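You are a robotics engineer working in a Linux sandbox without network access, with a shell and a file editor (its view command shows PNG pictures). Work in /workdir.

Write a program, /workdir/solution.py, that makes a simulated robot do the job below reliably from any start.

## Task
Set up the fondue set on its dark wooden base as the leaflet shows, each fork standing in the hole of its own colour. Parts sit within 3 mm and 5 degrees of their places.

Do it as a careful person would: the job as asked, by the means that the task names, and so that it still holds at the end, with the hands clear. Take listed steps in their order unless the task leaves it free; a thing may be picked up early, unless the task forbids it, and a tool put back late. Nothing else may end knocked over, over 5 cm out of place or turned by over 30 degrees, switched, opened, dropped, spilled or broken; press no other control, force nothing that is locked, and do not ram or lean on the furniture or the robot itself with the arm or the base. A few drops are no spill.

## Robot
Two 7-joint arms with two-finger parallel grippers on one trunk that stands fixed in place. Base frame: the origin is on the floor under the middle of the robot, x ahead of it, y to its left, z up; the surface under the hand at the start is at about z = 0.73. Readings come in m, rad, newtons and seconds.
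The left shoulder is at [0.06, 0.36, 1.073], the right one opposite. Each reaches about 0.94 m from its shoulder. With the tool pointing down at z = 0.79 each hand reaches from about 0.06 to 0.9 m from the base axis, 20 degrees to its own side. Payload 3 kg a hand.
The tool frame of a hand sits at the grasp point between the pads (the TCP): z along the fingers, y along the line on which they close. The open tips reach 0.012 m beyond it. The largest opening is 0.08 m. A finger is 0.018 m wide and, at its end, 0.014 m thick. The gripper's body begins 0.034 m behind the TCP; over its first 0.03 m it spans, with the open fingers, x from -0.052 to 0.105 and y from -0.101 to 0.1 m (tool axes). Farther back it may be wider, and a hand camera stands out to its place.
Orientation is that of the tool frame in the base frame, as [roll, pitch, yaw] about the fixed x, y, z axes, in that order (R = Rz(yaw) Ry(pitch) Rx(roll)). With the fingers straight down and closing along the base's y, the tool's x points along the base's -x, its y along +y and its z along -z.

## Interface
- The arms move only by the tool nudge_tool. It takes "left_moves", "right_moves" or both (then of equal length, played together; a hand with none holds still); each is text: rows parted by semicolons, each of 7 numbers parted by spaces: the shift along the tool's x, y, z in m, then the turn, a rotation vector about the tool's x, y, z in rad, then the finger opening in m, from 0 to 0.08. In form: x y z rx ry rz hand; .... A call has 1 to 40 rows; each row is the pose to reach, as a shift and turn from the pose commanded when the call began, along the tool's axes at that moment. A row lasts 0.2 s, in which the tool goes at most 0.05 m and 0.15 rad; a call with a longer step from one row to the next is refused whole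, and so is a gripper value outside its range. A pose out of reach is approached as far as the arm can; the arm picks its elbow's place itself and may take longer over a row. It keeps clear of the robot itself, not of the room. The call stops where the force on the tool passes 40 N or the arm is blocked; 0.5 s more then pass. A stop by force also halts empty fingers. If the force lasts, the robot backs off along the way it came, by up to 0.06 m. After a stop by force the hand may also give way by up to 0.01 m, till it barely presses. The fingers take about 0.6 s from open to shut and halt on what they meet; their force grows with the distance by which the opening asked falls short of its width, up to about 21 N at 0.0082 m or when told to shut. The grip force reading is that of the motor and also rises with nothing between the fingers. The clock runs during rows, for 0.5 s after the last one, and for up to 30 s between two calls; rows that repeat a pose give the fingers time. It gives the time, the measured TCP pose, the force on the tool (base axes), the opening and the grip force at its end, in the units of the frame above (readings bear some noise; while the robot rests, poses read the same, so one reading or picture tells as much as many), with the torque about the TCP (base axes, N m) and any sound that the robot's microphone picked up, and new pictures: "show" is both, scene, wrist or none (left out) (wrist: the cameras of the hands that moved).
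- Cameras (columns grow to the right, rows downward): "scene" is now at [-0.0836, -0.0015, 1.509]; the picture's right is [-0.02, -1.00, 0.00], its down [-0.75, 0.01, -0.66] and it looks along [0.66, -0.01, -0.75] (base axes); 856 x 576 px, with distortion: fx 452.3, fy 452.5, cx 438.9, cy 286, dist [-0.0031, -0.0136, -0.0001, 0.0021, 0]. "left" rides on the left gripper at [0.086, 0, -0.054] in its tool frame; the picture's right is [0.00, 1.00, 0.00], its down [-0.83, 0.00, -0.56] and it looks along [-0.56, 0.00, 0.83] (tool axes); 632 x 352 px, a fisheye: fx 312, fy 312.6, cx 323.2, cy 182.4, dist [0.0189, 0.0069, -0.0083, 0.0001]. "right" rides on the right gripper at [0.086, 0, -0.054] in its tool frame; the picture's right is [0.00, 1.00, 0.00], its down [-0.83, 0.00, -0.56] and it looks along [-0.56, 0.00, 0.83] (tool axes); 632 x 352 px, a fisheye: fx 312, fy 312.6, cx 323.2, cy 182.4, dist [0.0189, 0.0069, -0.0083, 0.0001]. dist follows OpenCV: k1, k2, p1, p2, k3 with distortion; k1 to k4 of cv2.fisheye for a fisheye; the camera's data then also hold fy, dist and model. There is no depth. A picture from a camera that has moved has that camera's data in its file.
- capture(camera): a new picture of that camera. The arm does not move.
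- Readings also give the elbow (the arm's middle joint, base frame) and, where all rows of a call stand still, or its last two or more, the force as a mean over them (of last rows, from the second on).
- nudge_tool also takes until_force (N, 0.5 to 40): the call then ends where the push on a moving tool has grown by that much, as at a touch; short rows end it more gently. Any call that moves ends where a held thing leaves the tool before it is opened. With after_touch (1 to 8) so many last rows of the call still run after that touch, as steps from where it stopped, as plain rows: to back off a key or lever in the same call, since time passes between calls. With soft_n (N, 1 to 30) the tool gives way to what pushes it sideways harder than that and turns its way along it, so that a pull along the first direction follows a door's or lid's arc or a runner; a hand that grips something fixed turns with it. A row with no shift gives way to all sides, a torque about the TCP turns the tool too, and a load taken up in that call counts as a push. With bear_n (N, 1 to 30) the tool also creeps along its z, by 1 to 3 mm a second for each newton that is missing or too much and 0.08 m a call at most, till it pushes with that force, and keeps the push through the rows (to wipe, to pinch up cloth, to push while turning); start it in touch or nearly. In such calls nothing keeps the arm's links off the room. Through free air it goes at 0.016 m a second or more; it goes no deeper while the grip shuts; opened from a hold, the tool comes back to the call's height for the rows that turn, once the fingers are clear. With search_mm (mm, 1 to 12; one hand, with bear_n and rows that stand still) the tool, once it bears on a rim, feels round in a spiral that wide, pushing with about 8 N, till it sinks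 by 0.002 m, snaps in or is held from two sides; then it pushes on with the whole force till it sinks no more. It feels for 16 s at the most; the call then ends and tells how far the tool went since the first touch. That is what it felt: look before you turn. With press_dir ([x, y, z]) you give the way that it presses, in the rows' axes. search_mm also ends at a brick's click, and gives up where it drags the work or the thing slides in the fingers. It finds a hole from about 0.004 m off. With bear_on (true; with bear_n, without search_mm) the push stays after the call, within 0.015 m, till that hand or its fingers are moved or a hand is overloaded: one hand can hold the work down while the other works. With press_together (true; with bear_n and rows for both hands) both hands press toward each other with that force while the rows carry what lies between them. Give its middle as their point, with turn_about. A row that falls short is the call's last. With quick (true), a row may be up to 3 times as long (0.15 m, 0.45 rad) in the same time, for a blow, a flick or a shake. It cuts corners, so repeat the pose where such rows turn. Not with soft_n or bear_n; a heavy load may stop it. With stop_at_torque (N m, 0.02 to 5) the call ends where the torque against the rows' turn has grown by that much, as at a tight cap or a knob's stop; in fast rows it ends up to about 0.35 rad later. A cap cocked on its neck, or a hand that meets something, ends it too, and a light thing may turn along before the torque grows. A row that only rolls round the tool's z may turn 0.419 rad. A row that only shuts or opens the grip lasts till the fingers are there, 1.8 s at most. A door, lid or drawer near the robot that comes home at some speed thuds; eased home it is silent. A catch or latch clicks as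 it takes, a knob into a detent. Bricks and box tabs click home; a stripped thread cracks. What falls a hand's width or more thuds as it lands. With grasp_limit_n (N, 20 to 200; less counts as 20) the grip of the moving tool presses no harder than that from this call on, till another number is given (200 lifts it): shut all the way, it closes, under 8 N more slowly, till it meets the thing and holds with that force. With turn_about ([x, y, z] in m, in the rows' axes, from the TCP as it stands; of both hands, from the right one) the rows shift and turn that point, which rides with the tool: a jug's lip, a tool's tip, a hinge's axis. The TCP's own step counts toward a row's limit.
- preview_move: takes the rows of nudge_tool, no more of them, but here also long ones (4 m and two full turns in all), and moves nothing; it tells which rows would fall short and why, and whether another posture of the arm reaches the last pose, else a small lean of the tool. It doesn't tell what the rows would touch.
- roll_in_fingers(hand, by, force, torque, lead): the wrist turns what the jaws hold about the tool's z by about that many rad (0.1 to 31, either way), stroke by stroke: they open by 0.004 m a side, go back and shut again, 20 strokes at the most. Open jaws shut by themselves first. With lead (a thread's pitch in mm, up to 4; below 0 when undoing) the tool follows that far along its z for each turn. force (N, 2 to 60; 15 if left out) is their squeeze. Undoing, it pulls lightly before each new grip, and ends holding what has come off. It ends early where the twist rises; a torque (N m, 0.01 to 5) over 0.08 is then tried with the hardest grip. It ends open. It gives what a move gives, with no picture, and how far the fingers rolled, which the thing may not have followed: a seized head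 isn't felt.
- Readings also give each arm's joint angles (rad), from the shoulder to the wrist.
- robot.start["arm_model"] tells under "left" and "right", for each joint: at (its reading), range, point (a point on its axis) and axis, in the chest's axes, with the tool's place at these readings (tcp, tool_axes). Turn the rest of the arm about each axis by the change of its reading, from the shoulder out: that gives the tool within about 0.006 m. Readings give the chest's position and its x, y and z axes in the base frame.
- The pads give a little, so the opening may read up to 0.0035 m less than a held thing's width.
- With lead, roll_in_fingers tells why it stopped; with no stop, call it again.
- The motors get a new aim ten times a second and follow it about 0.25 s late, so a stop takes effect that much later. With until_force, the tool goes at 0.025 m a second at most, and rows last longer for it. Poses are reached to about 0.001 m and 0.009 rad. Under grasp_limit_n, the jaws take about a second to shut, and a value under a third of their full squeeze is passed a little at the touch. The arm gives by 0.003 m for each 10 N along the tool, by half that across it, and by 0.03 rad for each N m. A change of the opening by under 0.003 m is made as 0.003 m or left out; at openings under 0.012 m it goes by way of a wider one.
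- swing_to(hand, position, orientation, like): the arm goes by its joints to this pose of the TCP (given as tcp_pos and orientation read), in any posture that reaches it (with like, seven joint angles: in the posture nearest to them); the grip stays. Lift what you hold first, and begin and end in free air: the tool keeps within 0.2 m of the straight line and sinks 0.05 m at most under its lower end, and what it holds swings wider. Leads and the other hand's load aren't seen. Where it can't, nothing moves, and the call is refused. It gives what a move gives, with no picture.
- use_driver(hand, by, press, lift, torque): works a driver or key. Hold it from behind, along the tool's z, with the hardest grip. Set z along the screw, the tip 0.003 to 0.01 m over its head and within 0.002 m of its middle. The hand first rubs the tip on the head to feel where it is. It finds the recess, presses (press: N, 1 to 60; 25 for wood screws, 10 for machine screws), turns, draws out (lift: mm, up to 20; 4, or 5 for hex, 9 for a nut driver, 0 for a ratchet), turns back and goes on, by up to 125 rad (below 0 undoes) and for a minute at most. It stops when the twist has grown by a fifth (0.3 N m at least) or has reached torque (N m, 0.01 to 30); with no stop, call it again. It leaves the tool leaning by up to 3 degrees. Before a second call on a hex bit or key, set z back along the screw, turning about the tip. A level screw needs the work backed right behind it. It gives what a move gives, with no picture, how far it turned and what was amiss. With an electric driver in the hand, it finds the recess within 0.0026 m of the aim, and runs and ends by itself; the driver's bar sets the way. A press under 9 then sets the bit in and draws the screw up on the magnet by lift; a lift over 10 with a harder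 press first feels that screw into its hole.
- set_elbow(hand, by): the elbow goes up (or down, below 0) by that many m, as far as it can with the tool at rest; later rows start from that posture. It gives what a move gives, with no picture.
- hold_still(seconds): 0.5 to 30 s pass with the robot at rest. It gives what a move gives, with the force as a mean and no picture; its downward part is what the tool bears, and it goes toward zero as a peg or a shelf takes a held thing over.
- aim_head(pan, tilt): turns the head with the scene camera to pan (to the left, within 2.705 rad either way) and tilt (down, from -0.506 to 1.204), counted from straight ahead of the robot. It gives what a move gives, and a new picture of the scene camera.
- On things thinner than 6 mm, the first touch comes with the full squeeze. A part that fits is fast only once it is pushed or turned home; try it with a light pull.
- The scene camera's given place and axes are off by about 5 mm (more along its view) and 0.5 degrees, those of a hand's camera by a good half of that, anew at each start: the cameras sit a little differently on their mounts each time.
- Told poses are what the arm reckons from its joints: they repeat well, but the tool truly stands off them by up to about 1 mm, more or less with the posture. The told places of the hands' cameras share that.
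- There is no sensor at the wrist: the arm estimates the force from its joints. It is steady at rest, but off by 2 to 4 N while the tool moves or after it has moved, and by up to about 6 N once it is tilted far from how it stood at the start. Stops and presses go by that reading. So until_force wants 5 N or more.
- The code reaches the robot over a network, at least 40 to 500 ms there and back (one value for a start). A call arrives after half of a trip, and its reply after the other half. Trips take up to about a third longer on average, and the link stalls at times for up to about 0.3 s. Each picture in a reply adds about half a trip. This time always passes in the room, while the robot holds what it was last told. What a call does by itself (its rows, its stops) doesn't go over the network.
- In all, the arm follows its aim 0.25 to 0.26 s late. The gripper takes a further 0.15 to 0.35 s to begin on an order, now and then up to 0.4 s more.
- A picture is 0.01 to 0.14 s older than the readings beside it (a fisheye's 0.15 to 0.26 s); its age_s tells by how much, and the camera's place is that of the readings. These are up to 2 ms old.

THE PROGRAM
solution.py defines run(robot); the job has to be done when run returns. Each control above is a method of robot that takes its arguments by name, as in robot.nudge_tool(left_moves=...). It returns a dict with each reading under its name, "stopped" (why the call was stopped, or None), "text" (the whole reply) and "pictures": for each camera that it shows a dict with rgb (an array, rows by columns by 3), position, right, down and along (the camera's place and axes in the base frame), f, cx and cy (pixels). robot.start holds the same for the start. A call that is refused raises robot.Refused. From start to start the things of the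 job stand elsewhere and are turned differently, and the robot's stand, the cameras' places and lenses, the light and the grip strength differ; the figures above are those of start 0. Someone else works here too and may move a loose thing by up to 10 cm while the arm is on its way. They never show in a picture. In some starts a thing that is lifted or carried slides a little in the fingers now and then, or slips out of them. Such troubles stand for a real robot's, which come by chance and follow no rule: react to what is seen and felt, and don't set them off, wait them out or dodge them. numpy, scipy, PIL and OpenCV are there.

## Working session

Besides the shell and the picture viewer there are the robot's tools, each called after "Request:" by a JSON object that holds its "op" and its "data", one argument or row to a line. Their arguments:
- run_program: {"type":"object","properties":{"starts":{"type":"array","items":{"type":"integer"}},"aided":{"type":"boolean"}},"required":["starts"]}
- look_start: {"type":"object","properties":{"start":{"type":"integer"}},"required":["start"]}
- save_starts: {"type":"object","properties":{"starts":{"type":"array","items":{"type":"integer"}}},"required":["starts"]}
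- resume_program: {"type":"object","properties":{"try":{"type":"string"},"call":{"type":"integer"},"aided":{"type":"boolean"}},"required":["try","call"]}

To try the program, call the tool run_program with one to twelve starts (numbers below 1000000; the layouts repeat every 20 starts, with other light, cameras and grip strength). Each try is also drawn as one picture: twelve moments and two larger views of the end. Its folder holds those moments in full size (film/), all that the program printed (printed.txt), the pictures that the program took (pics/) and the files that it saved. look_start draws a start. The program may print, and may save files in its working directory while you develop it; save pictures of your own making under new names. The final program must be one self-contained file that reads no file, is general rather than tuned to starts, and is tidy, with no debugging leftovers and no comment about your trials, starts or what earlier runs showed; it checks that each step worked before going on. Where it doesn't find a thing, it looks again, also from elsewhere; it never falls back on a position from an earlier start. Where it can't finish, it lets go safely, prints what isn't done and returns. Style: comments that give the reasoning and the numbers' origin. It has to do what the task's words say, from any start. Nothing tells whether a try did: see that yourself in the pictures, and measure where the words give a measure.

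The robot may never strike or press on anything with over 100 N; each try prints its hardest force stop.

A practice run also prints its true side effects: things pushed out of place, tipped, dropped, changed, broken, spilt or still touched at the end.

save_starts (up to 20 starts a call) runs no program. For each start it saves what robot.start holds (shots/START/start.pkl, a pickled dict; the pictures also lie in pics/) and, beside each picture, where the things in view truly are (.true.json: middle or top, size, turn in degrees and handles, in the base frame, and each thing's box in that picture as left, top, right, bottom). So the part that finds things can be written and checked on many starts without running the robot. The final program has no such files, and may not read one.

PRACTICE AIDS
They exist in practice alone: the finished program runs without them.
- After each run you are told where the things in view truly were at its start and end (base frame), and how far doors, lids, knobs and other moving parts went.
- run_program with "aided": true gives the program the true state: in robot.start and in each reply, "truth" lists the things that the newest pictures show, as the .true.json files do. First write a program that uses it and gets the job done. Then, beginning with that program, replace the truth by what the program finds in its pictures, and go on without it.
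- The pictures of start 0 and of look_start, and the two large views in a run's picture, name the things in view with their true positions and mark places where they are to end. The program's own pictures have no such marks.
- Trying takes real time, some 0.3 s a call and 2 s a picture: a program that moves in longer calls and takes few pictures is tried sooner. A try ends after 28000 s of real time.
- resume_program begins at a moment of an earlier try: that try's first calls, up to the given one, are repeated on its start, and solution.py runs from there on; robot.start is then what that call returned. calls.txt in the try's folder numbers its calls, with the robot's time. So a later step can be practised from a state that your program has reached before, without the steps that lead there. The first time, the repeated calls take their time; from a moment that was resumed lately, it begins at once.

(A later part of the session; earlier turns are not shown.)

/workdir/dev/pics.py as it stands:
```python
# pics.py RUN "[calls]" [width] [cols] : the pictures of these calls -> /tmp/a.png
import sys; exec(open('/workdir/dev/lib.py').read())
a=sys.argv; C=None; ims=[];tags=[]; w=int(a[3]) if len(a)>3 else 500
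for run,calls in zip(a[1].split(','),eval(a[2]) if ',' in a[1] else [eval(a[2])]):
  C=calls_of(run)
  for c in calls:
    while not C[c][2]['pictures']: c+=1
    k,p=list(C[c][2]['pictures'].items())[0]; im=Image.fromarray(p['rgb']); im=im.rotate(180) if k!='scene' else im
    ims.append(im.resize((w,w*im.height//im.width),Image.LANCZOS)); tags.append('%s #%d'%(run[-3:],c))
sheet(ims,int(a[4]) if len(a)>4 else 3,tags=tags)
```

```bash
cd /workdir; sed -n 288,308p src/60_job.py; cat src/30_kit.py
```

```text
                view = self.travel(arm, plan.way_in[0])
            # Found again just where this view had missed it, it has not moved: the view is at fault.
            if missed_at and np.linalg.norm(missed_at(part.middle) - part.pose(part.middle)) < 0.003:
                return plan
            seen = self.inspect(view, part, anywhere=not part.fallen)
            missed_at = None if seen else part.pose
            # Each look shifts things a little, so a grip at hand need not be the very best.
            if seen and (part.located or not part.lies):
                nearby = self.plan(part, over=arm)
                if nearby.score > 0.8 * min(plan.score, 0.4):
                    return nearby
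        raise Trouble(f"the {part.name} is not where it seemed to be")

    def grasp(self, plan):
        """Goes into the planned grip and shuts the fingers. A side grip has little of the pads
        on the rod, so it feels for the surface under it."""
        arm, part = plan.arm, plan.part
        way = [arm.pose, *plan.way_in, plan.tool.shifted(-0.004 * plan.sideways * Z)]
        arm.set_opening(plan.opening)
        if arm.run(straight(way, 0.004), until_force=8):
            if np.linalg.norm(arm.pose.p - plan.tool.p) > 0.006 * plan.sideways:


# ---------------------------------------------------------------------------------------------
# The kit. Sizes were measured in close views and by touch. Each part's frame has its origin in
# the middle of its underside and z along its axis; the base's x runs along its length.
# ---------------------------------------------------------------------------------------------

DECK, BLOCK_TOP, BOARD_THICKNESS = 0.020, 0.045, 0.009
FORK_HOLES = np.array([[x, y, BLOCK_TOP] for x in (-0.127, 0.127) for y in (0.05, 0.0, -0.05)])
LEG_HOLES = np.array([0.059 * heading(a) + DECK * Z for a in np.radians([90, 210, 330])])
PAINT_RADIUS, FORK_HOLE_RADIUS, LEG_HOLE_RADIUS, RECESS_RADIUS = 0.013, 0.006, 0.0041, 0.029
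# Against the wood, brass has less blue for its green, the red enamel less green for its red, and
# paper more blue for its red.
GOLD_INSIDE, RED_INSIDE, PALE_INSIDE = unit([[0, -0.6, 1], [-0.5, 1, 0.3], [0.4, 0, -1]])
FINE = 0.002                    # spacing of the points that fill the height map

# The base lies in a nest of battens on the parts board, which also bears the racks and rails.
BOARD = ((-0.42, -0.093, -BOARD_THICKNESS), (0.42, 0.217, 0.0))
BLOCKS = (((-0.145, -0.075, 0), (-0.109, 0.075, BLOCK_TOP)),
          ((0.109, -0.075, 0), (0.145, 0.075, BLOCK_TOP)))
FORK_RACK = ((0.167, 0.139, 0), (0.413, 0.165, 0.030))
LEG_RACK = ((-0.158, 0.149, 0), (-0.032, 0.175, 0.011))
FIXTURES = Solid(boxes=[
    BOARD, *BLOCKS, FORK_RACK, LEG_RACK, ((-0.145, -0.075, 0), (0.145, 0.075, DECK)),
    ((-0.155, -0.085, 0), (0.155, 0.085, 0.006)),
    ((-0.369, -0.088, 0), (-0.361, 0.052, 0.008)), ((-0.299, -0.088, 0), (-0.291, 0.052, 0.008))])
FIXTURE_SURFACE = FIXTURES.points(FINE)
BARE_BOARD, BOARD_COLOUR = np.linspace((-0.2, 0.11, 0), (0.41, 0.11, 0), 60), (1.0, 0.86, 0.67)
FORK_SLOTS = np.array([[0.185 + 0.042 * i, 0.152, 0.0] for i in range(6)])
LEG_SLOTS = np.array([[-0.05 - 0.045 * i, 0.162, 0.003] for i in range(3)])

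BASE_MARKS = Edges.join(
    [circle(PAINT_RADIUS, BLOCK_TOP, BRIGHT_INSIDE, 24, hole) for hole in FORK_HOLES]
    + [circle(FORK_HOLE_RADIUS, BLOCK_TOP, DARK_INSIDE, 16, hole) for hole in FORK_HOLES]
    + [circle(LEG_HOLE_RADIUS, DECK, DARK_INSIDE, 16, hole) for hole in LEG_HOLES])


def base_marks(eye):
    """The paint rings and holes, which give the base's pose finely from close by."""
    return BASE_MARKS


def base_outline(eye):
    """What shows of the base and its board from afar; it tells their two ends apart."""
    return Edges.join([BASE_MARKS, box_outline(*BOARD, eye, ANY, 0.02)]
                      + [box_outline(*block, eye, DARK_INSIDE, 0.01) for block in BLOCKS])


# The leaflet is a sheet that leans back on two ribs and a foot plate; y points to its reader.
LEAFLET_HALF, LEAFLET_DEPTH, LEAFLET_HEIGHT, LEAFLET_RIDGE = 0.21, 0.0965, 0.268, -0.0575
LEAFLET = Solid(boxes=[
    ((-LEAFLET_HALF, np.interp(z, (0, LEAFLET_HEIGHT), (-LEAFLET_DEPTH, LEAFLET_RIDGE - 0.004)), z),
     (LEAFLET_HALF, np.interp(z, (0, LEAFLET_HEIGHT), (LEAFLET_DEPTH, LEAFLET_RIDGE)),
      z + LEAFLET_HEIGHT / 20)) for z in np.arange(20) * LEAFLET_HEIGHT / 20])
LEAFLET_SURFACE = LEAFLET.points(FINE)


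def leaflet_outline(eye):
    """The sheet's top and sides, and its foot (from the front) or the plate's (from behind)."""
    top, front, back = (np.array([0, y, z]) for y, z in (
        (LEAFLET_RIDGE, LEAFLET_HEIGHT), (LEAFLET_DEPTH, 0), (-LEAFLET_DEPTH, 0.002)))
    side, from_behind = LEAFLET_HALF * X, eye[1] < 0
    foot = back if from_behind else front
    pieces = [line(top - side, top + side, Z, PALE_INSIDE, 24),
              line(foot - side, foot + side, -Z, PALE_INSIDE, 24)]
    for end in (side, -side):
        pieces.append(line(top + end, front + end, end, PALE_INSIDE, 20))
        pieces.append(line(back + end, front + end, end, PALE_INSIDE, 20 * from_behind))
    return Edges.join(pieces)


GREY = (0.57, 1.5)              # blue over red of a colourless thing, even if it mirrors the wood
AIMED_MISFIT = 0.67             # a third of the job's tolerance is kept in hand for errors of sight
UPSET = 0.12                    # three times the tilt that a socket allows a rod


class Part(Solid):
    """One part of the set: its shape, its look and how it is held. Its seat and its likeliest
    pose are in the base's frame; it has no pose while it is held or before it is first found."""

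    shape = ()                  # tubes, and boxes if any
    circles = ()                # (radius, height) of those that show from afar; a rod has none
    patch = ()                  # (radius, height) of circles on which its colour is read
    blueness = (0.0, np.inf)    # the range of its blue as a share of its red
    stands_at = 0.0             # how far over the board it is laid out
    period = 0.0                # the turn after which it looks and fits the same; 0 if round
    grip_radius = 0.0           # where the TCP stands: 0 on the axis, else astride a wall
    grip_height = 0.0
    widths = ()                 # the least and the most that the fingers read when they hold it
    opening = FULL_OPENING
    leans = (-45, 45)           # the hand's least and greatest lean on it, in degrees
    over_flange = False         # whether the finger tips stand just above a part of it
    sink = 0.0                  # how far it goes into what holds it
    sockets = ()                # for a rod, the places where it can stand
    spins = (0.0,)              # the turns that it may make as the pads shut on it
    top_shows = True            # whether a picture tells how high it is between the pads

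    def __init__(self, pose=None):
        super().__init__(*self.shape)
        self.name = type(self).__name__.lower()
        self.surface, self.skin = self.points(FINE), self.points(0.008)
        self.height, self.radius = self.surface[:, 2].max(), self.tubes[:, 1].max()
        self.middle = self.height / 2 * Z
        self.patch_points = np.concatenate([ring_points(r, z, 24) for r, z in self.patch])
        self.pose, self.lost = pose, pose is None
        self.fallen = False                     # whether it is a rod that is in no socket
        self.located = False                    # whether such a rod has been seen from two sides
        self.missed_at = []                     # where it was last upright, before a search for it
        self.dropped_at = None                  # where it left the fingers, until it is taken again
        self.askew = False                      # whether a mishap may have turned it unseen
        self.failed_grips = []                  # tool poses that could not be reached or shut on it
        self.gripped = self.in_hand = None      # its pose in the tool frame: at first, and now
        self.seat, self.rests_on = None, []
        self.displaced = []                     # the forks moved out of its way, with their places
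        self.tries, self.allowed = 0, AIMED_MISFIT

    # Its look

    def edges(self, eye):
        """The edges of its body, for a camera at `eye`."""
        raise NotImplementedError

    def marks(self, eye):
        """Further edges, which tell how a round body is turned."""
        return []

    def unhidden(self, pieces, eye):
        edges = Edges.join(pieces)
        return edges.only(~self.hides(edges.points, eye))

    def outline(self, eye):
        return self.unhidden(self.edges(eye) + self.marks(eye), eye)

    def marks_found(self, view, pose):
        """How many points of its marks lie on edges of the picture, and how many are in sight."""
        edges, normals, _ = edges_in_sight(view, lambda eye: self.unhidden(self.marks(eye), eye), pose)
        pixels = view.project(pose(edges.points))
        found, weight = match_edges(view, pixels, normals, edges.contrast, 2)
        return np.sum(weight * (np.abs(np.sum((found - pixels) * normals, 1)) < 1.6)), len(weight)

    def colour_in(self, view, pose):
        colours = view.colours(pose(self.patch_points))
        return np.median(colours, 0) + 1 if len(colours) else None

    def shows(self, view, fit):
        """Whether a fit is one of this part: by its edges and, unless it is held or fits well
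        where it is expected, by its colour."""
        held = self.pose is None and not self.lost
        expected = not self.lost or self.sockets and fit.pose.tilt < UPSET
        return fit.support > 0.45 and fit.in_view > 0.25 and bool(
            held or expected and fit.support > 0.72 or self.has_colour(self.colour_in(view, fit.pose), fit))

    def has_colour(self, colour, fit):
        return colour is None or self.blueness[0] < colour[2] / colour[0] < self.blueness[1]

    @property
    def lies(self):
        return self.fallen and self.pose.tilt > UPSET

    @property
    def haunts(self):
        """Where it may be, for all that is known, while it has not been seen well."""
        if self.lost:
            return [self.pose, *self.missed_at]
        return self.missed_at if self.lies and not self.located else []

    # Its grips

    def grips(self):
        """Tool poses in the part's frame; turned about the part's axis they give all others."""
        grips = []
        for lean in np.radians(np.arange(self.leans[0], self.leans[1] + 1, 7.5)):
            # A leaning finger's corner reaches lower than its tip.
            rise = (0.009 * abs(np.sin(lean)) + 0.012 * (np.cos(lean) - 1)) * self.over_flange
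            grips += [Pose((0, y, self.grip_height + rise), tool_turn(0, lean))
                      for y in {self.grip_radius, -self.grip_radius}]
        return grips

    def can_grip(self, p, R, askew):
        return np.ones(p.shape[:-1], bool)

    def readings(self, pose):
        """The poses that look the same as this one, yet call for other grips."""
        return [pose]

    def feel_turn(self, width):
        """How far it is turned from what was thought, by the width at which it is held."""
        return 0.0

    # Its seat

    @property
    def aim(self):
        """The seat, moved most of the way to where the parts under it were seen to stand."""
        offsets = [below.pose.p - below.seat.p for below in self.rests_on]
        return self.seat.shifted(0.7 * np.mean(offsets, 0) * (1, 1, 0)) if offsets else self.seat

    @property
    def misfit(self):
        """How far from its seat it was last seen, as a share of the job's 3 mm and 5 degrees."""
        if self.lost or self.pose is None or self.seat is None:
            return np.inf
        off = self.seat.inv() @ self.pose
        turn = wrap(off.yaw, self.period) if self.period else 0
        return max(np.linalg.norm(off(self.middle) - self.middle) / 0.003,
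                   np.hypot(off.tilt, turn) / np.radians(5))


class Cup(Part):
    shape = ([(0.025, 0.028, 0.0, 0.036), (0.0, 0.025, 0.0, 0.003)],)
    circles = ((0.025, 0.036), (0.028, 0.036))
    patch, blueness = ((0.008, 0.0355), (0.016, 0.0355)), GREY
    grip_height, widths, opening, sink = 0.027, (0.052, 0.059), 0.076, 0.0105

    def edges(self, eye):
        # The polished wall mirrors the wood around it; only the bright lip stands out.
        return [circle(0.025, 0.0356, DARK_INSIDE, 64), circle(0.028, 0.0349, BRIGHT_INSIDE, 64)]


class Crown(Part):
    shape = ([(0.0, 0.024, 0.0, 0.006), (0.0, 0.029, 0.006, 0.010), (0.0105, 0.0145, 0.010, 0.024)],)
    circles = ((0.029, 0.009), (0.0105, 0.024))
    patch, blueness = ((0.017, 0.010), (0.026, 0.010)), (0.0, 0.72)
    period = np.pi / 6
    grip_height, widths, opening, sink = 0.0245, (0.025, 0.032), 0.052, 0.006
    leans, over_flange = (-30, 30), True
    spins = np.radians(np.arange(-15, 15, 5))
    DOTS = Edges.join([circle(0.0025, 0.010, DARK_INSIDE, 8, 0.022 * heading(a))
                       for a in np.radians(np.arange(0, 360, 30))])

    def edges(self, eye):
        return [rim(0.0288, 0.009, 1, 1, eye, GOLD_INSIDE), rim(0.0288, 0.0067, 1, -1, eye, GOLD_INSIDE),
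                circle(0.01075, 0.0235, DARK_INSIDE, 32)]

    def marks(self, eye):
        return [self.DOTS]


class Ring(Part):
    shape = ([(0.047, 0.071, 0.0, 0.009)],)
    circles = ((0.071, 0.006), (0.047, 0.006))
    patch, blueness = ((0.052, 0.009), (0.066, 0.009)), GREY
    stands_at = 0.008
    period = 2 * np.pi / 3
    grip_radius, grip_height, widths, opening, sink = 0.059, 0.009, (0.021, 0.028), 0.044, 0.0095
    leans = (-22.5, 22.5)
    HOLES = Edges.join([circle(0.0045, 0.009, ANY, 20, hole) for hole in LEG_HOLES])

    def edges(self, eye):
        return [rim(r, z, wall, face, eye, DARK_INSIDE, count=72)
                for r, wall in ((0.071, 1), (0.047, -1))
                for z, face in ((0.0086, 1), (0.0005, -1))]

    def marks(self, eye):
        return [self.HOLES]

    def can_grip(self, p, R, askew):
        """Between the holes, so that the pins come up clear of the fingers."""
        return np.linalg.norm(p[..., None, :2] - LEG_HOLES[:, :2], axis=-1).min(-1) > 0.02


class Pot(Part):
    shape = ([(0.0712, 0.0745, 0.024, 0.079), (0.0, 0.069, 0.013, 0.024), (0.0, 0.046, 0.0, 0.013)],
             [((-0.019, 0.070, 0.058), (0.019, 0.091, 0.0652)),
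              ((-0.019, -0.091, 0.058), (0.019, -0.070, 0.0652))])
    circles = ((0.071, 0.079), (0.0745, 0.079))
    patch, blueness = ((0.04, 0.079), (0.06, 0.079)), GREY
    period = np.pi
    grip_radius, grip_height, widths, opening, sink = 0.073, 0.066, (0.0008, 0.0075), 0.030, 0.0065
    leans = (-22.5, 22.5)

    def edges(self, eye):
        return [circle(0.071, 0.0778, -RED_INSIDE, 120), fillet(0.0744, 0.0795, 1, 0.0024, eye, count=120),
                flanks(0.0744, 0.025, 0.070, eye, count=16),
                fillet(0.0744, 0.009, -1, 0.015, eye, count=120)]

    def marks(self, eye):
        # The boxes above are the handles' cores; their skins lie 1 mm further out, rounded.
        handles = Edges.join([box_outline(low - 0.001, high + 0.001, eye, ANY, 0.0015, 0.0042)
                              for low, high in self.boxes])
        return [handles.only(np.abs(handles.points[:, 1]) > 0.078)]

    def can_grip(self, p, R, askew):
        """Beside a handle, and with the camera on that side, so that it sees the handle."""
        beside = np.abs(p[..., 0])
        return (beside > 0.034) & (beside < 0.064) & (R[..., 0, 0] * p[..., 0] < 0)


class Collar(Part):
    shape = ([(0.040, 0.070, 0.0, 0.005), (0.040, 0.076, 0.005, 0.008), (0.040, 0.043, 0.008, 0.024)],)
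    circles = ((0.076, 0.007), (0.040, 0.024))
    patch, blueness = ((0.055, 0.008), (0.069, 0.008)), GREY
    grip_radius, grip_height, widths, opening, sink = 0.0415, 0.0225, (0.0008, 0.0075), 0.026, 0.0065
    leans, over_flange = (-22.5, 22.5), True

    def edges(self, eye):
        return [rim(0.076, 0.008, 1, 1, eye, count=96), rim(0.076, 0.006, 1, -1, eye, count=96),
                rim(0.043, 0.0235, 1, 1, eye, crease=ANY), circle(0.0399, 0.0235)]


class Rod(Part):
    """A part that stands only in a socket. One that has fallen is taken from the side, and the
    other hand then takes it from there as if it stood."""

    barrel = ()                 # radius, bottom and top of its thick stretch
    holds = ()                  # the heights at which it is held out to the other hand

    @property
    def barrel_middle(self):
        return np.mean(self.barrel[1:]) * Z

    def likeness(self, colours):
        """A measure that is higher on its barrel than on what is around."""
        raise NotImplementedError

    def socket_at(self, pose):
        """The pose, nearest to this one, in which it stands in a socket; None if it is in none."""
        return next((upright(socket, pose.yaw) for socket in self.sockets
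                     if pose.tilt < UPSET and np.linalg.norm(socket - pose.p) < 0.01), None)

    def side_grips(self, to_hand_over):
        """Tool poses across it, which stop the finger tips 1.5 mm short of what it lies on. For
        the other hand to take it, the camera and the hand's lean must keep away from its top."""
        holds = self.holds if to_hand_over else np.arange(0.008, self.height - 0.005, 0.02)
        grips, body = [], KDTree(self.surface)
        for z, side, degrees in itertools.product(holds, (1, -1), range(45, 136, 15)):
            if not to_hand_over or degrees >= 75 and z + 0.11 < self.grip_height or (
                    degrees >= 90 and side == 1):
                lean = np.radians(degrees)
                short = 0.012 * np.sin(lean) + 0.009 * abs(np.cos(lean)) - self.barrel[0] + 0.0015
                grips.append(Pose((-side * short, 0, z), tool_turn(0, side * lean)))
        return [grip for grip in grips if body.query(grip(HAND_SKIN))[0].min() > 0.008]


class Leg(Rod):
    shape = ([(0.0, 0.00375, 0.0, 0.087), (0.0, 0.0073, 0.008, 0.079)],)
    barrel = (0.0073, 0.008, 0.079)
    patch, blueness = ((0.0073, 0.03), (0.0073, 0.055)), GREY
    grip_height, widths, opening, sink = 0.060, (0.011, 0.018), 0.030, 0.008
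    sockets = (*LEG_SLOTS, *(LEG_HOLES - sink * Z))
    holds = (0.018, 0.028)

    def edges(self, eye):
        return [flanks(0.0073, 0.010, 0.077, eye, DARK_INSIDE, 24),
                rim(0.0073, 0.008, 1, -1, eye, DARK_INSIDE, count=32),
                rim(0.0073, 0.079, 1, 1, eye, DARK_INSIDE, ANY, count=32)]

    def likeness(self, colours):
        return -np.log(colours.mean(-1) + 10) - 2 * np.linalg.norm(tint_of(colours), axis=-1)

    def readings(self, pose):
        return [pose, pose @ Pose(self.height * Z, rot(np.pi * X))][:1 + (pose.tilt > UPSET)]


class Fork(Rod):
    shape = ([(0.0, 0.0052, 0.0, 0.088), (0.0, 0.002, 0.088, 0.165)],
             [((-0.004, -0.0004, 0.165), (0.004, 0.0004, 0.194))])
    barrel = (0.0052, 0.0, 0.088)
    patch = ((0.001, 0.045), (0.001, 0.06), (0.001, 0.075))
    period = np.pi
    grip_height, widths, opening, sink = 0.175, (0.0008, 0.012), 0.018, 0.035
    leans = (-30, 22.5)         # beyond these its lower end is behind the pads, or out of the picture
    sockets = (*FORK_SLOTS, *(FORK_HOLES - sink * Z))
    holds = (0.01, 0.025, 0.04, 0.055, 0.075, 0.11)
    STEM = Solid(shape[0])
    # The head is a Y of wire. Its two branches show well; the tines are mostly between the pads.
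    BRANCHES = [Pose(0.165 * Z, rot(slant * Y)) for slant in (0.29, -0.29)]
    HEAD = (0.0081, 0.0027)     # what the fingers read across both tines, and on their flat
    tint = None                 # of its handle, once that has been seen

    def edges(self, eye):
        # It is seen against the holes and their paint, whose rims must not pass for its own.
        contrast = ANY if self.tint is None else -unit(self.tint)
        return [flanks(0.0052, 0.003, 0.085, eye, contrast, 16),
                rim(0.0051, 0.0, 1, -1, eye, contrast, count=32),
                rim(0.0052, 0.0882, 1, 1, eye, contrast, count=32)]

    @property
    def top_shows(self):
        """The branches serve where its turn is known and the pads don't lie flat on them."""
        return not self.askew and (self.pose is not None or abs(self.gripped.R[1, 1]) < 0.5)

    def marks(self, eye):
        """Its steel: the shaft and the branches."""
        if not self.top_shows:
            return [flanks(0.002, 0.1, 0.16, eye, count=16)]
        return [flanks(0.002, 0.1, 0.16, eye, count=10)] + [
            flanks(0.0012, 0.005, 0.0095, pose.inv()(eye), count=8).placed(pose) for pose in self.BRANCHES]

    def unhidden(self, pieces, eye):
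        edges = Edges.join(pieces)
        return edges.only(~self.STEM.hides(edges.points, eye))

    def likeness(self, colours):
        tints, hue = tint_of(colours), unit(self.tint)
        return np.maximum(tints @ hue - np.linalg.norm(np.cross(tints, hue), axis=-1), 0)

    def has_colour(self, colour, fit):
        """Its thin edges are matched by chance more often, so more of them and its colour must be
        in sight. The glossy handle mirrors the wood, which moves its hue by up to 35 degrees and
        takes up to a third of its tint; steel has under half."""
        if fit.support < 0.55 or colour is None:
            return False
        return self.tint is None or tint_of(colour) @ unit(self.tint) > max(
            np.cos(np.radians(42)) * np.linalg.norm(tint_of(colour)), 0.5 * np.linalg.norm(self.tint))

    def can_grip(self, p, R, askew):
        """Across both tines, which keeps it from turning; if it may be askew, by their flat, as
        the pads then turn it square, and with little lean, which gives the best view of it."""
        return (np.abs(R[..., int(askew), 1]) > 0.999) & (R[..., 2, 2] < -0.95 * askew)

    def readings(self, pose):
        return [spun(pose, turn) for turn in np.arange(6 if self.fallen else 1) * np.pi / 6]

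    def feel_turn(self, width):
        """Friction can hold the head skewed between the pads. Which way is not felt, so the two
        are tried in turn; from the width across the tines on, it is nearer to that than to flat."""
        across, flat = self.HEAD
        self.askew &= width > flat + 0.0013
        if not self.askew:
            return 0.0
        if width > across - 0.0003:
            return np.pi / 2
        return (-1) ** self.tries * (np.arcsin(width / np.hypot(across, flat)) - np.arctan2(flat, across))
```

```bash
cd /workdir; ls runs/027_start244 | head -50; tail -30 runs/027_start244/printed.txt; cat dev/brief.sh; cat dev/st.py
```

```text
calls.txt
calls_00.pkl
calls_01.pkl
calls_02.pkl
calls_03.pkl
calls_04.pkl
film
film.png
fits.pkl
log.txt
pics
printed.txt
solution.py
state_015.pkl
state_030.pkl
state_043.pkl
state_067.pkl
state_080.pkl
state_094.pkl
state_105.pkl
state_127.pkl
state_139.pkl
state_150.pkl
state_162.pkl
state_174.pkl
state_185.pkl
state_195.pkl
state_206.pkl
state_216.pkl
state_221.pkl
state_226.pkl
state_231.pkl
state_237.pkl
state_242.pkl
state_247.pkl
 TROUBLES #60 SLIP, #180 SLIP, #190 SLIP, #212 SLIP, #219 no grip on the fork has room and reach, #224 no grip on the fork has room and reach, #229 no grip on the fork has room and reach, #234 no grip on the fork has room and reach, #240 no grip on the fork has room and reach, #245 no grip on the fork has room and reach, #250 no grip on the fork has room and reach, #252 the fork did not get to its place misfits cu0.3 cr0.2 le0.2 le0.1 le0.2 ri0.2 po0.5 co0.4 foinf fo128.4 fo173.5 fo58.3 fo79.4 fo70.0 ['Not done: the fork did not get to its place. Not in place: fork, fork, fork, fork, fork, fork.\n']
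#!/bin/bash
# brief.sh RUN FROM TO: decisions only
awk -v a=$2 -v b=$3 '/^   #[0-9]+/{n=substr($1,2)+0} n>=a && n<=b {if ($0 ~ /^   #/) {if ($0 ~ /TOUCH|reach/) print} else print "#" n, $0}' /workdir/runs/$1/log.txt | grep -v "fit.* base sup\|REVIEW\|^#[0-9]* *$" | sed "s/'until_force': /uf/; s/'show': 'wrist'/pic/; s/  */ /g; s/ d \[[^]]*\]//; s/ best .* marks/ marks/; s/ merit [-0-9.]*//; s/ clock:.*//; s/vs truth//; s/fork //" | cut -c1-${4:-150}
exec(open('/workdir/dev/lib.py').read())
def _zp(p): return None if p is None else Pose(*p)
def job_at(run,n,call=None,C=None):
    """Job restored from state_n, arms read from `call`."""
    C=C or calls_of(run); s=Job(FakeRobot(C[0][2]))
    d=pickle.load(open(f'/workdir/runs/{run}/state_%03d.pkl'%n,'rb')); T=s.table=Table(_zp(d['base']),Pose()); T.leaflet=_zp(d['leaflet']); T.clutter=d['clutter']; s.head_error=_zp(d['head'])
    k=call or n; s.head_cast,s.arms[0].cast,s.arms[1].cast=d.get('casts',np.ones((3,3)))
    while 'left_tcp_pos' not in C[k][2]: k-=1
    for a,(m,o) in zip(s.arms,d['arms']): a.mount_error=_zp(m); a.opening=o; a.take_readings(C[k][2])
    T.parts=[globals()[q['kind']](_zp(q['pose'])) for q in d['parts']]
    for p,q in zip(T.parts,d['parts']): p.seat=_zp(q['seat']); p.tint=q['tint']; p.allowed=q['allowed']; p.lost=q['lost']; p.fallen=q['fallen']; p.askew=q.get('askew',False); p.rests_on=[T.parts[i] for i in q['rests']]
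    s.steps=[T.parts[i] for i in d['steps']]
    return s,C
def draw_map(T,H,paths=(),out='/tmp/a.png',rods=()):
    h=H.heights[120:400,180:620]; im=cv2.applyColorMap(np.clip((h-.72)/.3*255,0,255).astype(np.uint8),cv2.COLORMAP_VIRIDIS); im=cv2.resize(im,None,fx=2,fy=2,interpolation=cv2.INTER_NEAREST)
    px=lambda p:np.int32(np.column_stack([(p[:,1]+1)/.0025-180,p[:,0]/.0025-120])*2)
    for p,c in zip(paths,[(0,0,255),(255,255,255),(0,255,255),(255,0,255),(0,128,255),(255,255,0)]*9): cv2.polylines(im,[px(np.array(p))],False,c,1,cv2.LINE_AA)
    for p in rods: cv2.polylines(im,[px(np.array(p))],False,(0,0,255),2,cv2.LINE_AA); cv2.circle(im,tuple(map(int,px(np.array(p))[0])),4,(255,255,255),-1)
    im=im[::-1,::-1]
    if out: cv2.imwrite(out,im)
    return im
```

```bash
cd /workdir; dev/brief.sh 027_start244 172 222 170; python dev/pics.py 027_start244 "[178,179,180,181,182,183,190,191,211,212,213,214,215,217,218,219]" 480 4
```

```text
#174 fit[139] pot sup 0.87 view 0.90 p [575. 49.6 832.5] tilt 0.1 yaw 89.7 marks 1.00/25 |  [ 0.9 -0.4 1. ] tilt 0.0 yaw -90.0
#174 => pot off [ 0.1 1.2 -0.1] tilt 0.1 yaw 179.6 misfit 0.41
#174 CARRY collar
#174 plan collar left score 1.00 lean 0 grip [ 0. 41. 23.] target [ 0. 1. 165.]
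#176 fit[140] collar sup 0.91 view 1.00 p [714.2 300.1 740.1] tilt 0.4 yaw 0.6 |  [1.2 0.2 1.1] tilt 0.0 yaw -90.0
#176 plan collar left score 1.00 lean 0 grip [ 0. 41. 23.] target [ 0. 1. 165.]
#176 GRASP collar left score 1.00 lean 0 grip [ 0. 41. 23.] target [ 0. 1. 165.]
#179 fit[141] collar sup 0.75 view 0.75 p [715.2 300.8 776.5] tilt 0.3 yaw 0.8 held tcp [-0.5 41.2 22.6] best 0.76 [ 0. -0.1 -0.1] |  [ 1.1 -0.2 1.5] tilt 0.0 yaw -88.0
#179 INSERT collar
 #180 t559 L rows 20 {pic} -> p [717.1 212.6 875.2] F [ 0.1 -0.4 -2.7] w 0.0 TOUCH e19/0
#182 fit[142] collar sup 0.12 view 0.89 p [711.3 172.6 739.5] tilt 1.4 yaw -8.5 NOSHOW |  [-18.6 -42.2 -5.5] tilt 5.0 yaw -94.0
#182 find collar True 15s
#182 fit[143] collar sup 0.95 view 0.97 p [731. 213.6 746.2] tilt 5.3 yaw -0.5 FOUND |  [ 0.8 -0.3 1.2] tilt 5.0 yaw -94.0
#182 collar: stopped in row 7 (left hand): the held thing left the tool; the commanded pose is now the measured one
#182 CHECK_BOARD 
#185 fit[145] pot sup 0.78 view 1.00 p [574.7 48.4 833. ] tilt 0.4 yaw 89.8 marks 0.73/60 |  [ 0.7 -1.3 1.5] tilt 0.0 yaw -90.0
#185 CARRY collar
#185 plan collar left score 1.00 lean 5 grip [ 5. 41. 23.] target [ 0. 1. 164.]
#186 fit[146] collar sup 0.88 view 0.97 p [731. 213.4 746.6] tilt 5.5 yaw -0.5 |  [ 0.8 -0.5 1.6] tilt 5.0 yaw -94.0
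#186 plan collar left score 1.00 lean 6 grip [ 5. 41. 23.] target [ 0. 1. 164.]
#186 GRASP collar left score 1.00 lean 6 grip [ 5. 41. 23.] target [ 0. 1. 164.]
#189 fit[147] collar sup 0.75 view 0.75 p [733.1 214.6 783. ] tilt 5.2 yaw -0.4 held tcp [ 4. 40.9 22.3] best 0.75 [-0. -0. 0.] |  [ 0.9 -0.3 1.9] tilt 5.0 yaw -91.0
#189 INSERT collar
 #190 t609 L rows 18 {pic} -> p [683.2 192.7 962.1] F [ 1. 0.2 -0.5] w 0.0 TOUCH e15/0
#192 fit[148] collar sup 0.21 view 0.80 p [686.3 154.8 741. ] tilt 2.9 yaw -5.6 NOSHOW |  [-19.9 -30.6 -21. ] tilt 21.0 yaw -87.0
#192 find collar True 12s
#192 fit[149] collar sup 0.92 view 1.00 p [703.4 183.7 763.3] tilt 21.1 yaw -2.2 FOUND |  [ 1.5 -0.9 0.5] tilt 21.0 yaw -87.0
#192 collar: stopped in row 10 (left hand): the held thing left the tool; the commanded pose is now the measured one
#192 CHECK_BOARD 
#195 fit[151] pot sup 0.75 view 1.00 p [575.1 48.5 832.9] tilt 0.4 yaw 89.9 marks 0.73/60 |  [ 1.1 -1.2 1.4] tilt 0.0 yaw -90.0
#195 CARRY collar
#195 plan collar left score 1.00 lean 21 grip [ 5. 41. 22.] target [ 0. 1. 164.]
#196 fit[152] collar sup 0.90 view 0.97 p [703.3 184.1 764.2] tilt 21.0 yaw -2.2 |  [ 1.4 -0.6 1.4] tilt 21.0 yaw -87.0
#196 plan collar left score 1.00 lean 21 grip [ 5. 41. 23.] target [ 0. 1. 164.]
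#196 GRASP collar left score 1.00 lean 21 grip [ 5. 41. 23.] target [ 0. 1. 164.]
#199 fit[153] collar sup 0.79 view 0.73 p [705.3 184.9 799.6] tilt 21.5 yaw -1.8 held tcp [ 3.6 40.8 22.8] best 0.80 [0.1 0. 0.1] |  [0.5 0.2 1.7] tilt 22.0 yaw -84.0
#199 INSERT collar
#200 fit[154] collar sup 0.76 view 0.73 p [574.7 47.6 940.7] tilt 0.1 yaw -14.9 held tcp [ 3.6 40.9 22.8] best 0.76 [ 0. -0. 0.] |  [ 0.7 -0.4 1.7] tilt 0.0 yaw -98.0
#201 fit[156] collar sup 0.73 view 0.73 p [575. 49.2 919.6] tilt 0.1 yaw -14.8 kept tcp [ 3.6 40.9 22.8] best 0.73 [-0. 0. -0.] |  [-0.1 -0.8 1.6] tilt 0.0 yaw -98.0
#202 fit[158] collar sup 0.72 view 0.73 p [574.5 49.4 914.6] tilt 0.1 yaw -14.8 kept tcp [ 3.6 40.9 22.8] best 0.70 [-0. 0. -0.] |  [ 0.5 -0.6 1.6] tilt 0.0 yaw -98.0
 #203 t663 L rows 13 {uf6} -> p [588.7 87. 926.9] F [-0.2 0.9 0.4] w 1.8 TOUCH e18/0 
#206 fit[161] collar sup 0.91 view 1.00 p [575. 48.4 904.3] tilt 0.4 yaw -15.0 |  [ 0.9 -0.5 1.3] tilt 0.0 yaw -98.0
#206 => collar off [0.6 1.2 0.3] tilt 0.4 yaw 75.0 misfit 0.45
#206 CARRY fork
#206 plan right score 0.67 lean 8 grip [ 0. -0. 175.] target [-127. 50. 10.]
#208 fit[162] sup 0.84 view 0.76 p [ 724.6 -345.9 739.5] tilt 0.3 yaw -90.0 marks 0.84/48 |  [ 0.1 -0.7 0.5] tilt 0.0 yaw -90.0
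#208 plan right score 0.67 lean 15 grip [ 0. 0. 175.] target [-127. 50. 10.]
#208 GRASP right score 0.67 lean 15 grip [ 0. 0. 175.] target [-127. 50. 10.]
#211 fit[163] sup 0.79 view 1.00 p [ 725.5 -346.6 804.7] tilt 1.1 yaw -90.0 held tcp [ 0.6 3.3 175.7] marks 0.90/52 |  [-1.2 0.3 0.7] tilt 0.0 yaw -90.0
#211 INSERT fork
 #212 t695 R rows 30 {pic} -> p [693. 125.3 988.8] F [ 0.4 1. -0.7] w 0.0 TOUCH e33/-6
#214 fit[164] sup 0.33 view 0.75 p [689.1 96. 739.5] tilt 0.1 yaw 90.0 loose marks 0.29/32 NOSHOW |  [ 64.1 -42.1 63.5] tilt 72.0 yaw -102.0
#214 find False 3s
#214 fork: stopped in row 25 (right hand): the held thing left the tool; the commanded pose is now the measured one
#214 CHECK_BOARD 
#216 CARRY fork
#216 SEEK fork
#217 find True 3s
#217 fit[165] sup 0.82 view 1.00 p [704.4 88.2 743.6] tilt 71.5 yaw -121.6 FOUND marks 0.88/32 |  [ 1.2 -1.4 1.4] tilt 72.0 yaw -102.0
#217 CONFIRM fork
#218 fit[166] sup 0.90 view 0.83 p [702.5 89.8 745.5] tilt 71.6 yaw -123.3 loose marks 0.85/26 |  [0.8 2.6 3.1] tilt 72.0 yaw -102.0
#219 fit[167] sup 0.81 view 1.00 p [703.4 88.9 745.1] tilt 72.2 yaw -122.1 LOCATE True first 0.90 dihedral 72 marks 0.75/32 |  [-0.1 -0.4 1.8] tilt 72.0 yaw -102.0
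#219 plan left score -1.00 lean 75 grip [ -0. 0. 175.] target [-127. 50. 10.]
#219 plan left score -1.00 lean 75 grip [ -0. 0. 175.] target [-127. 50. 10.]
#219 plan left score -1.00 lean 75 grip [ -0. 0. 175.] target [-127. 50. 10.]
#219 plan left score -1.00 lean 75 grip [ -0. 0. 175.] target [-127. 50. 10.]
#219 fork: no grip on the has room and reach
#219 CHECK_BOARD 
#221 CARRY fork
#221 SEEK fork
#222 find True 3s
#222 fit[168] sup 0.84 view 1.00 p [705.3 88.3 742.8] tilt 71.4 yaw -121.1 FOUND marks 0.75/32 |  [ 2. -1.6 0.8] tilt 72.0 yaw -102.0
#222 CONFIRM fork
```

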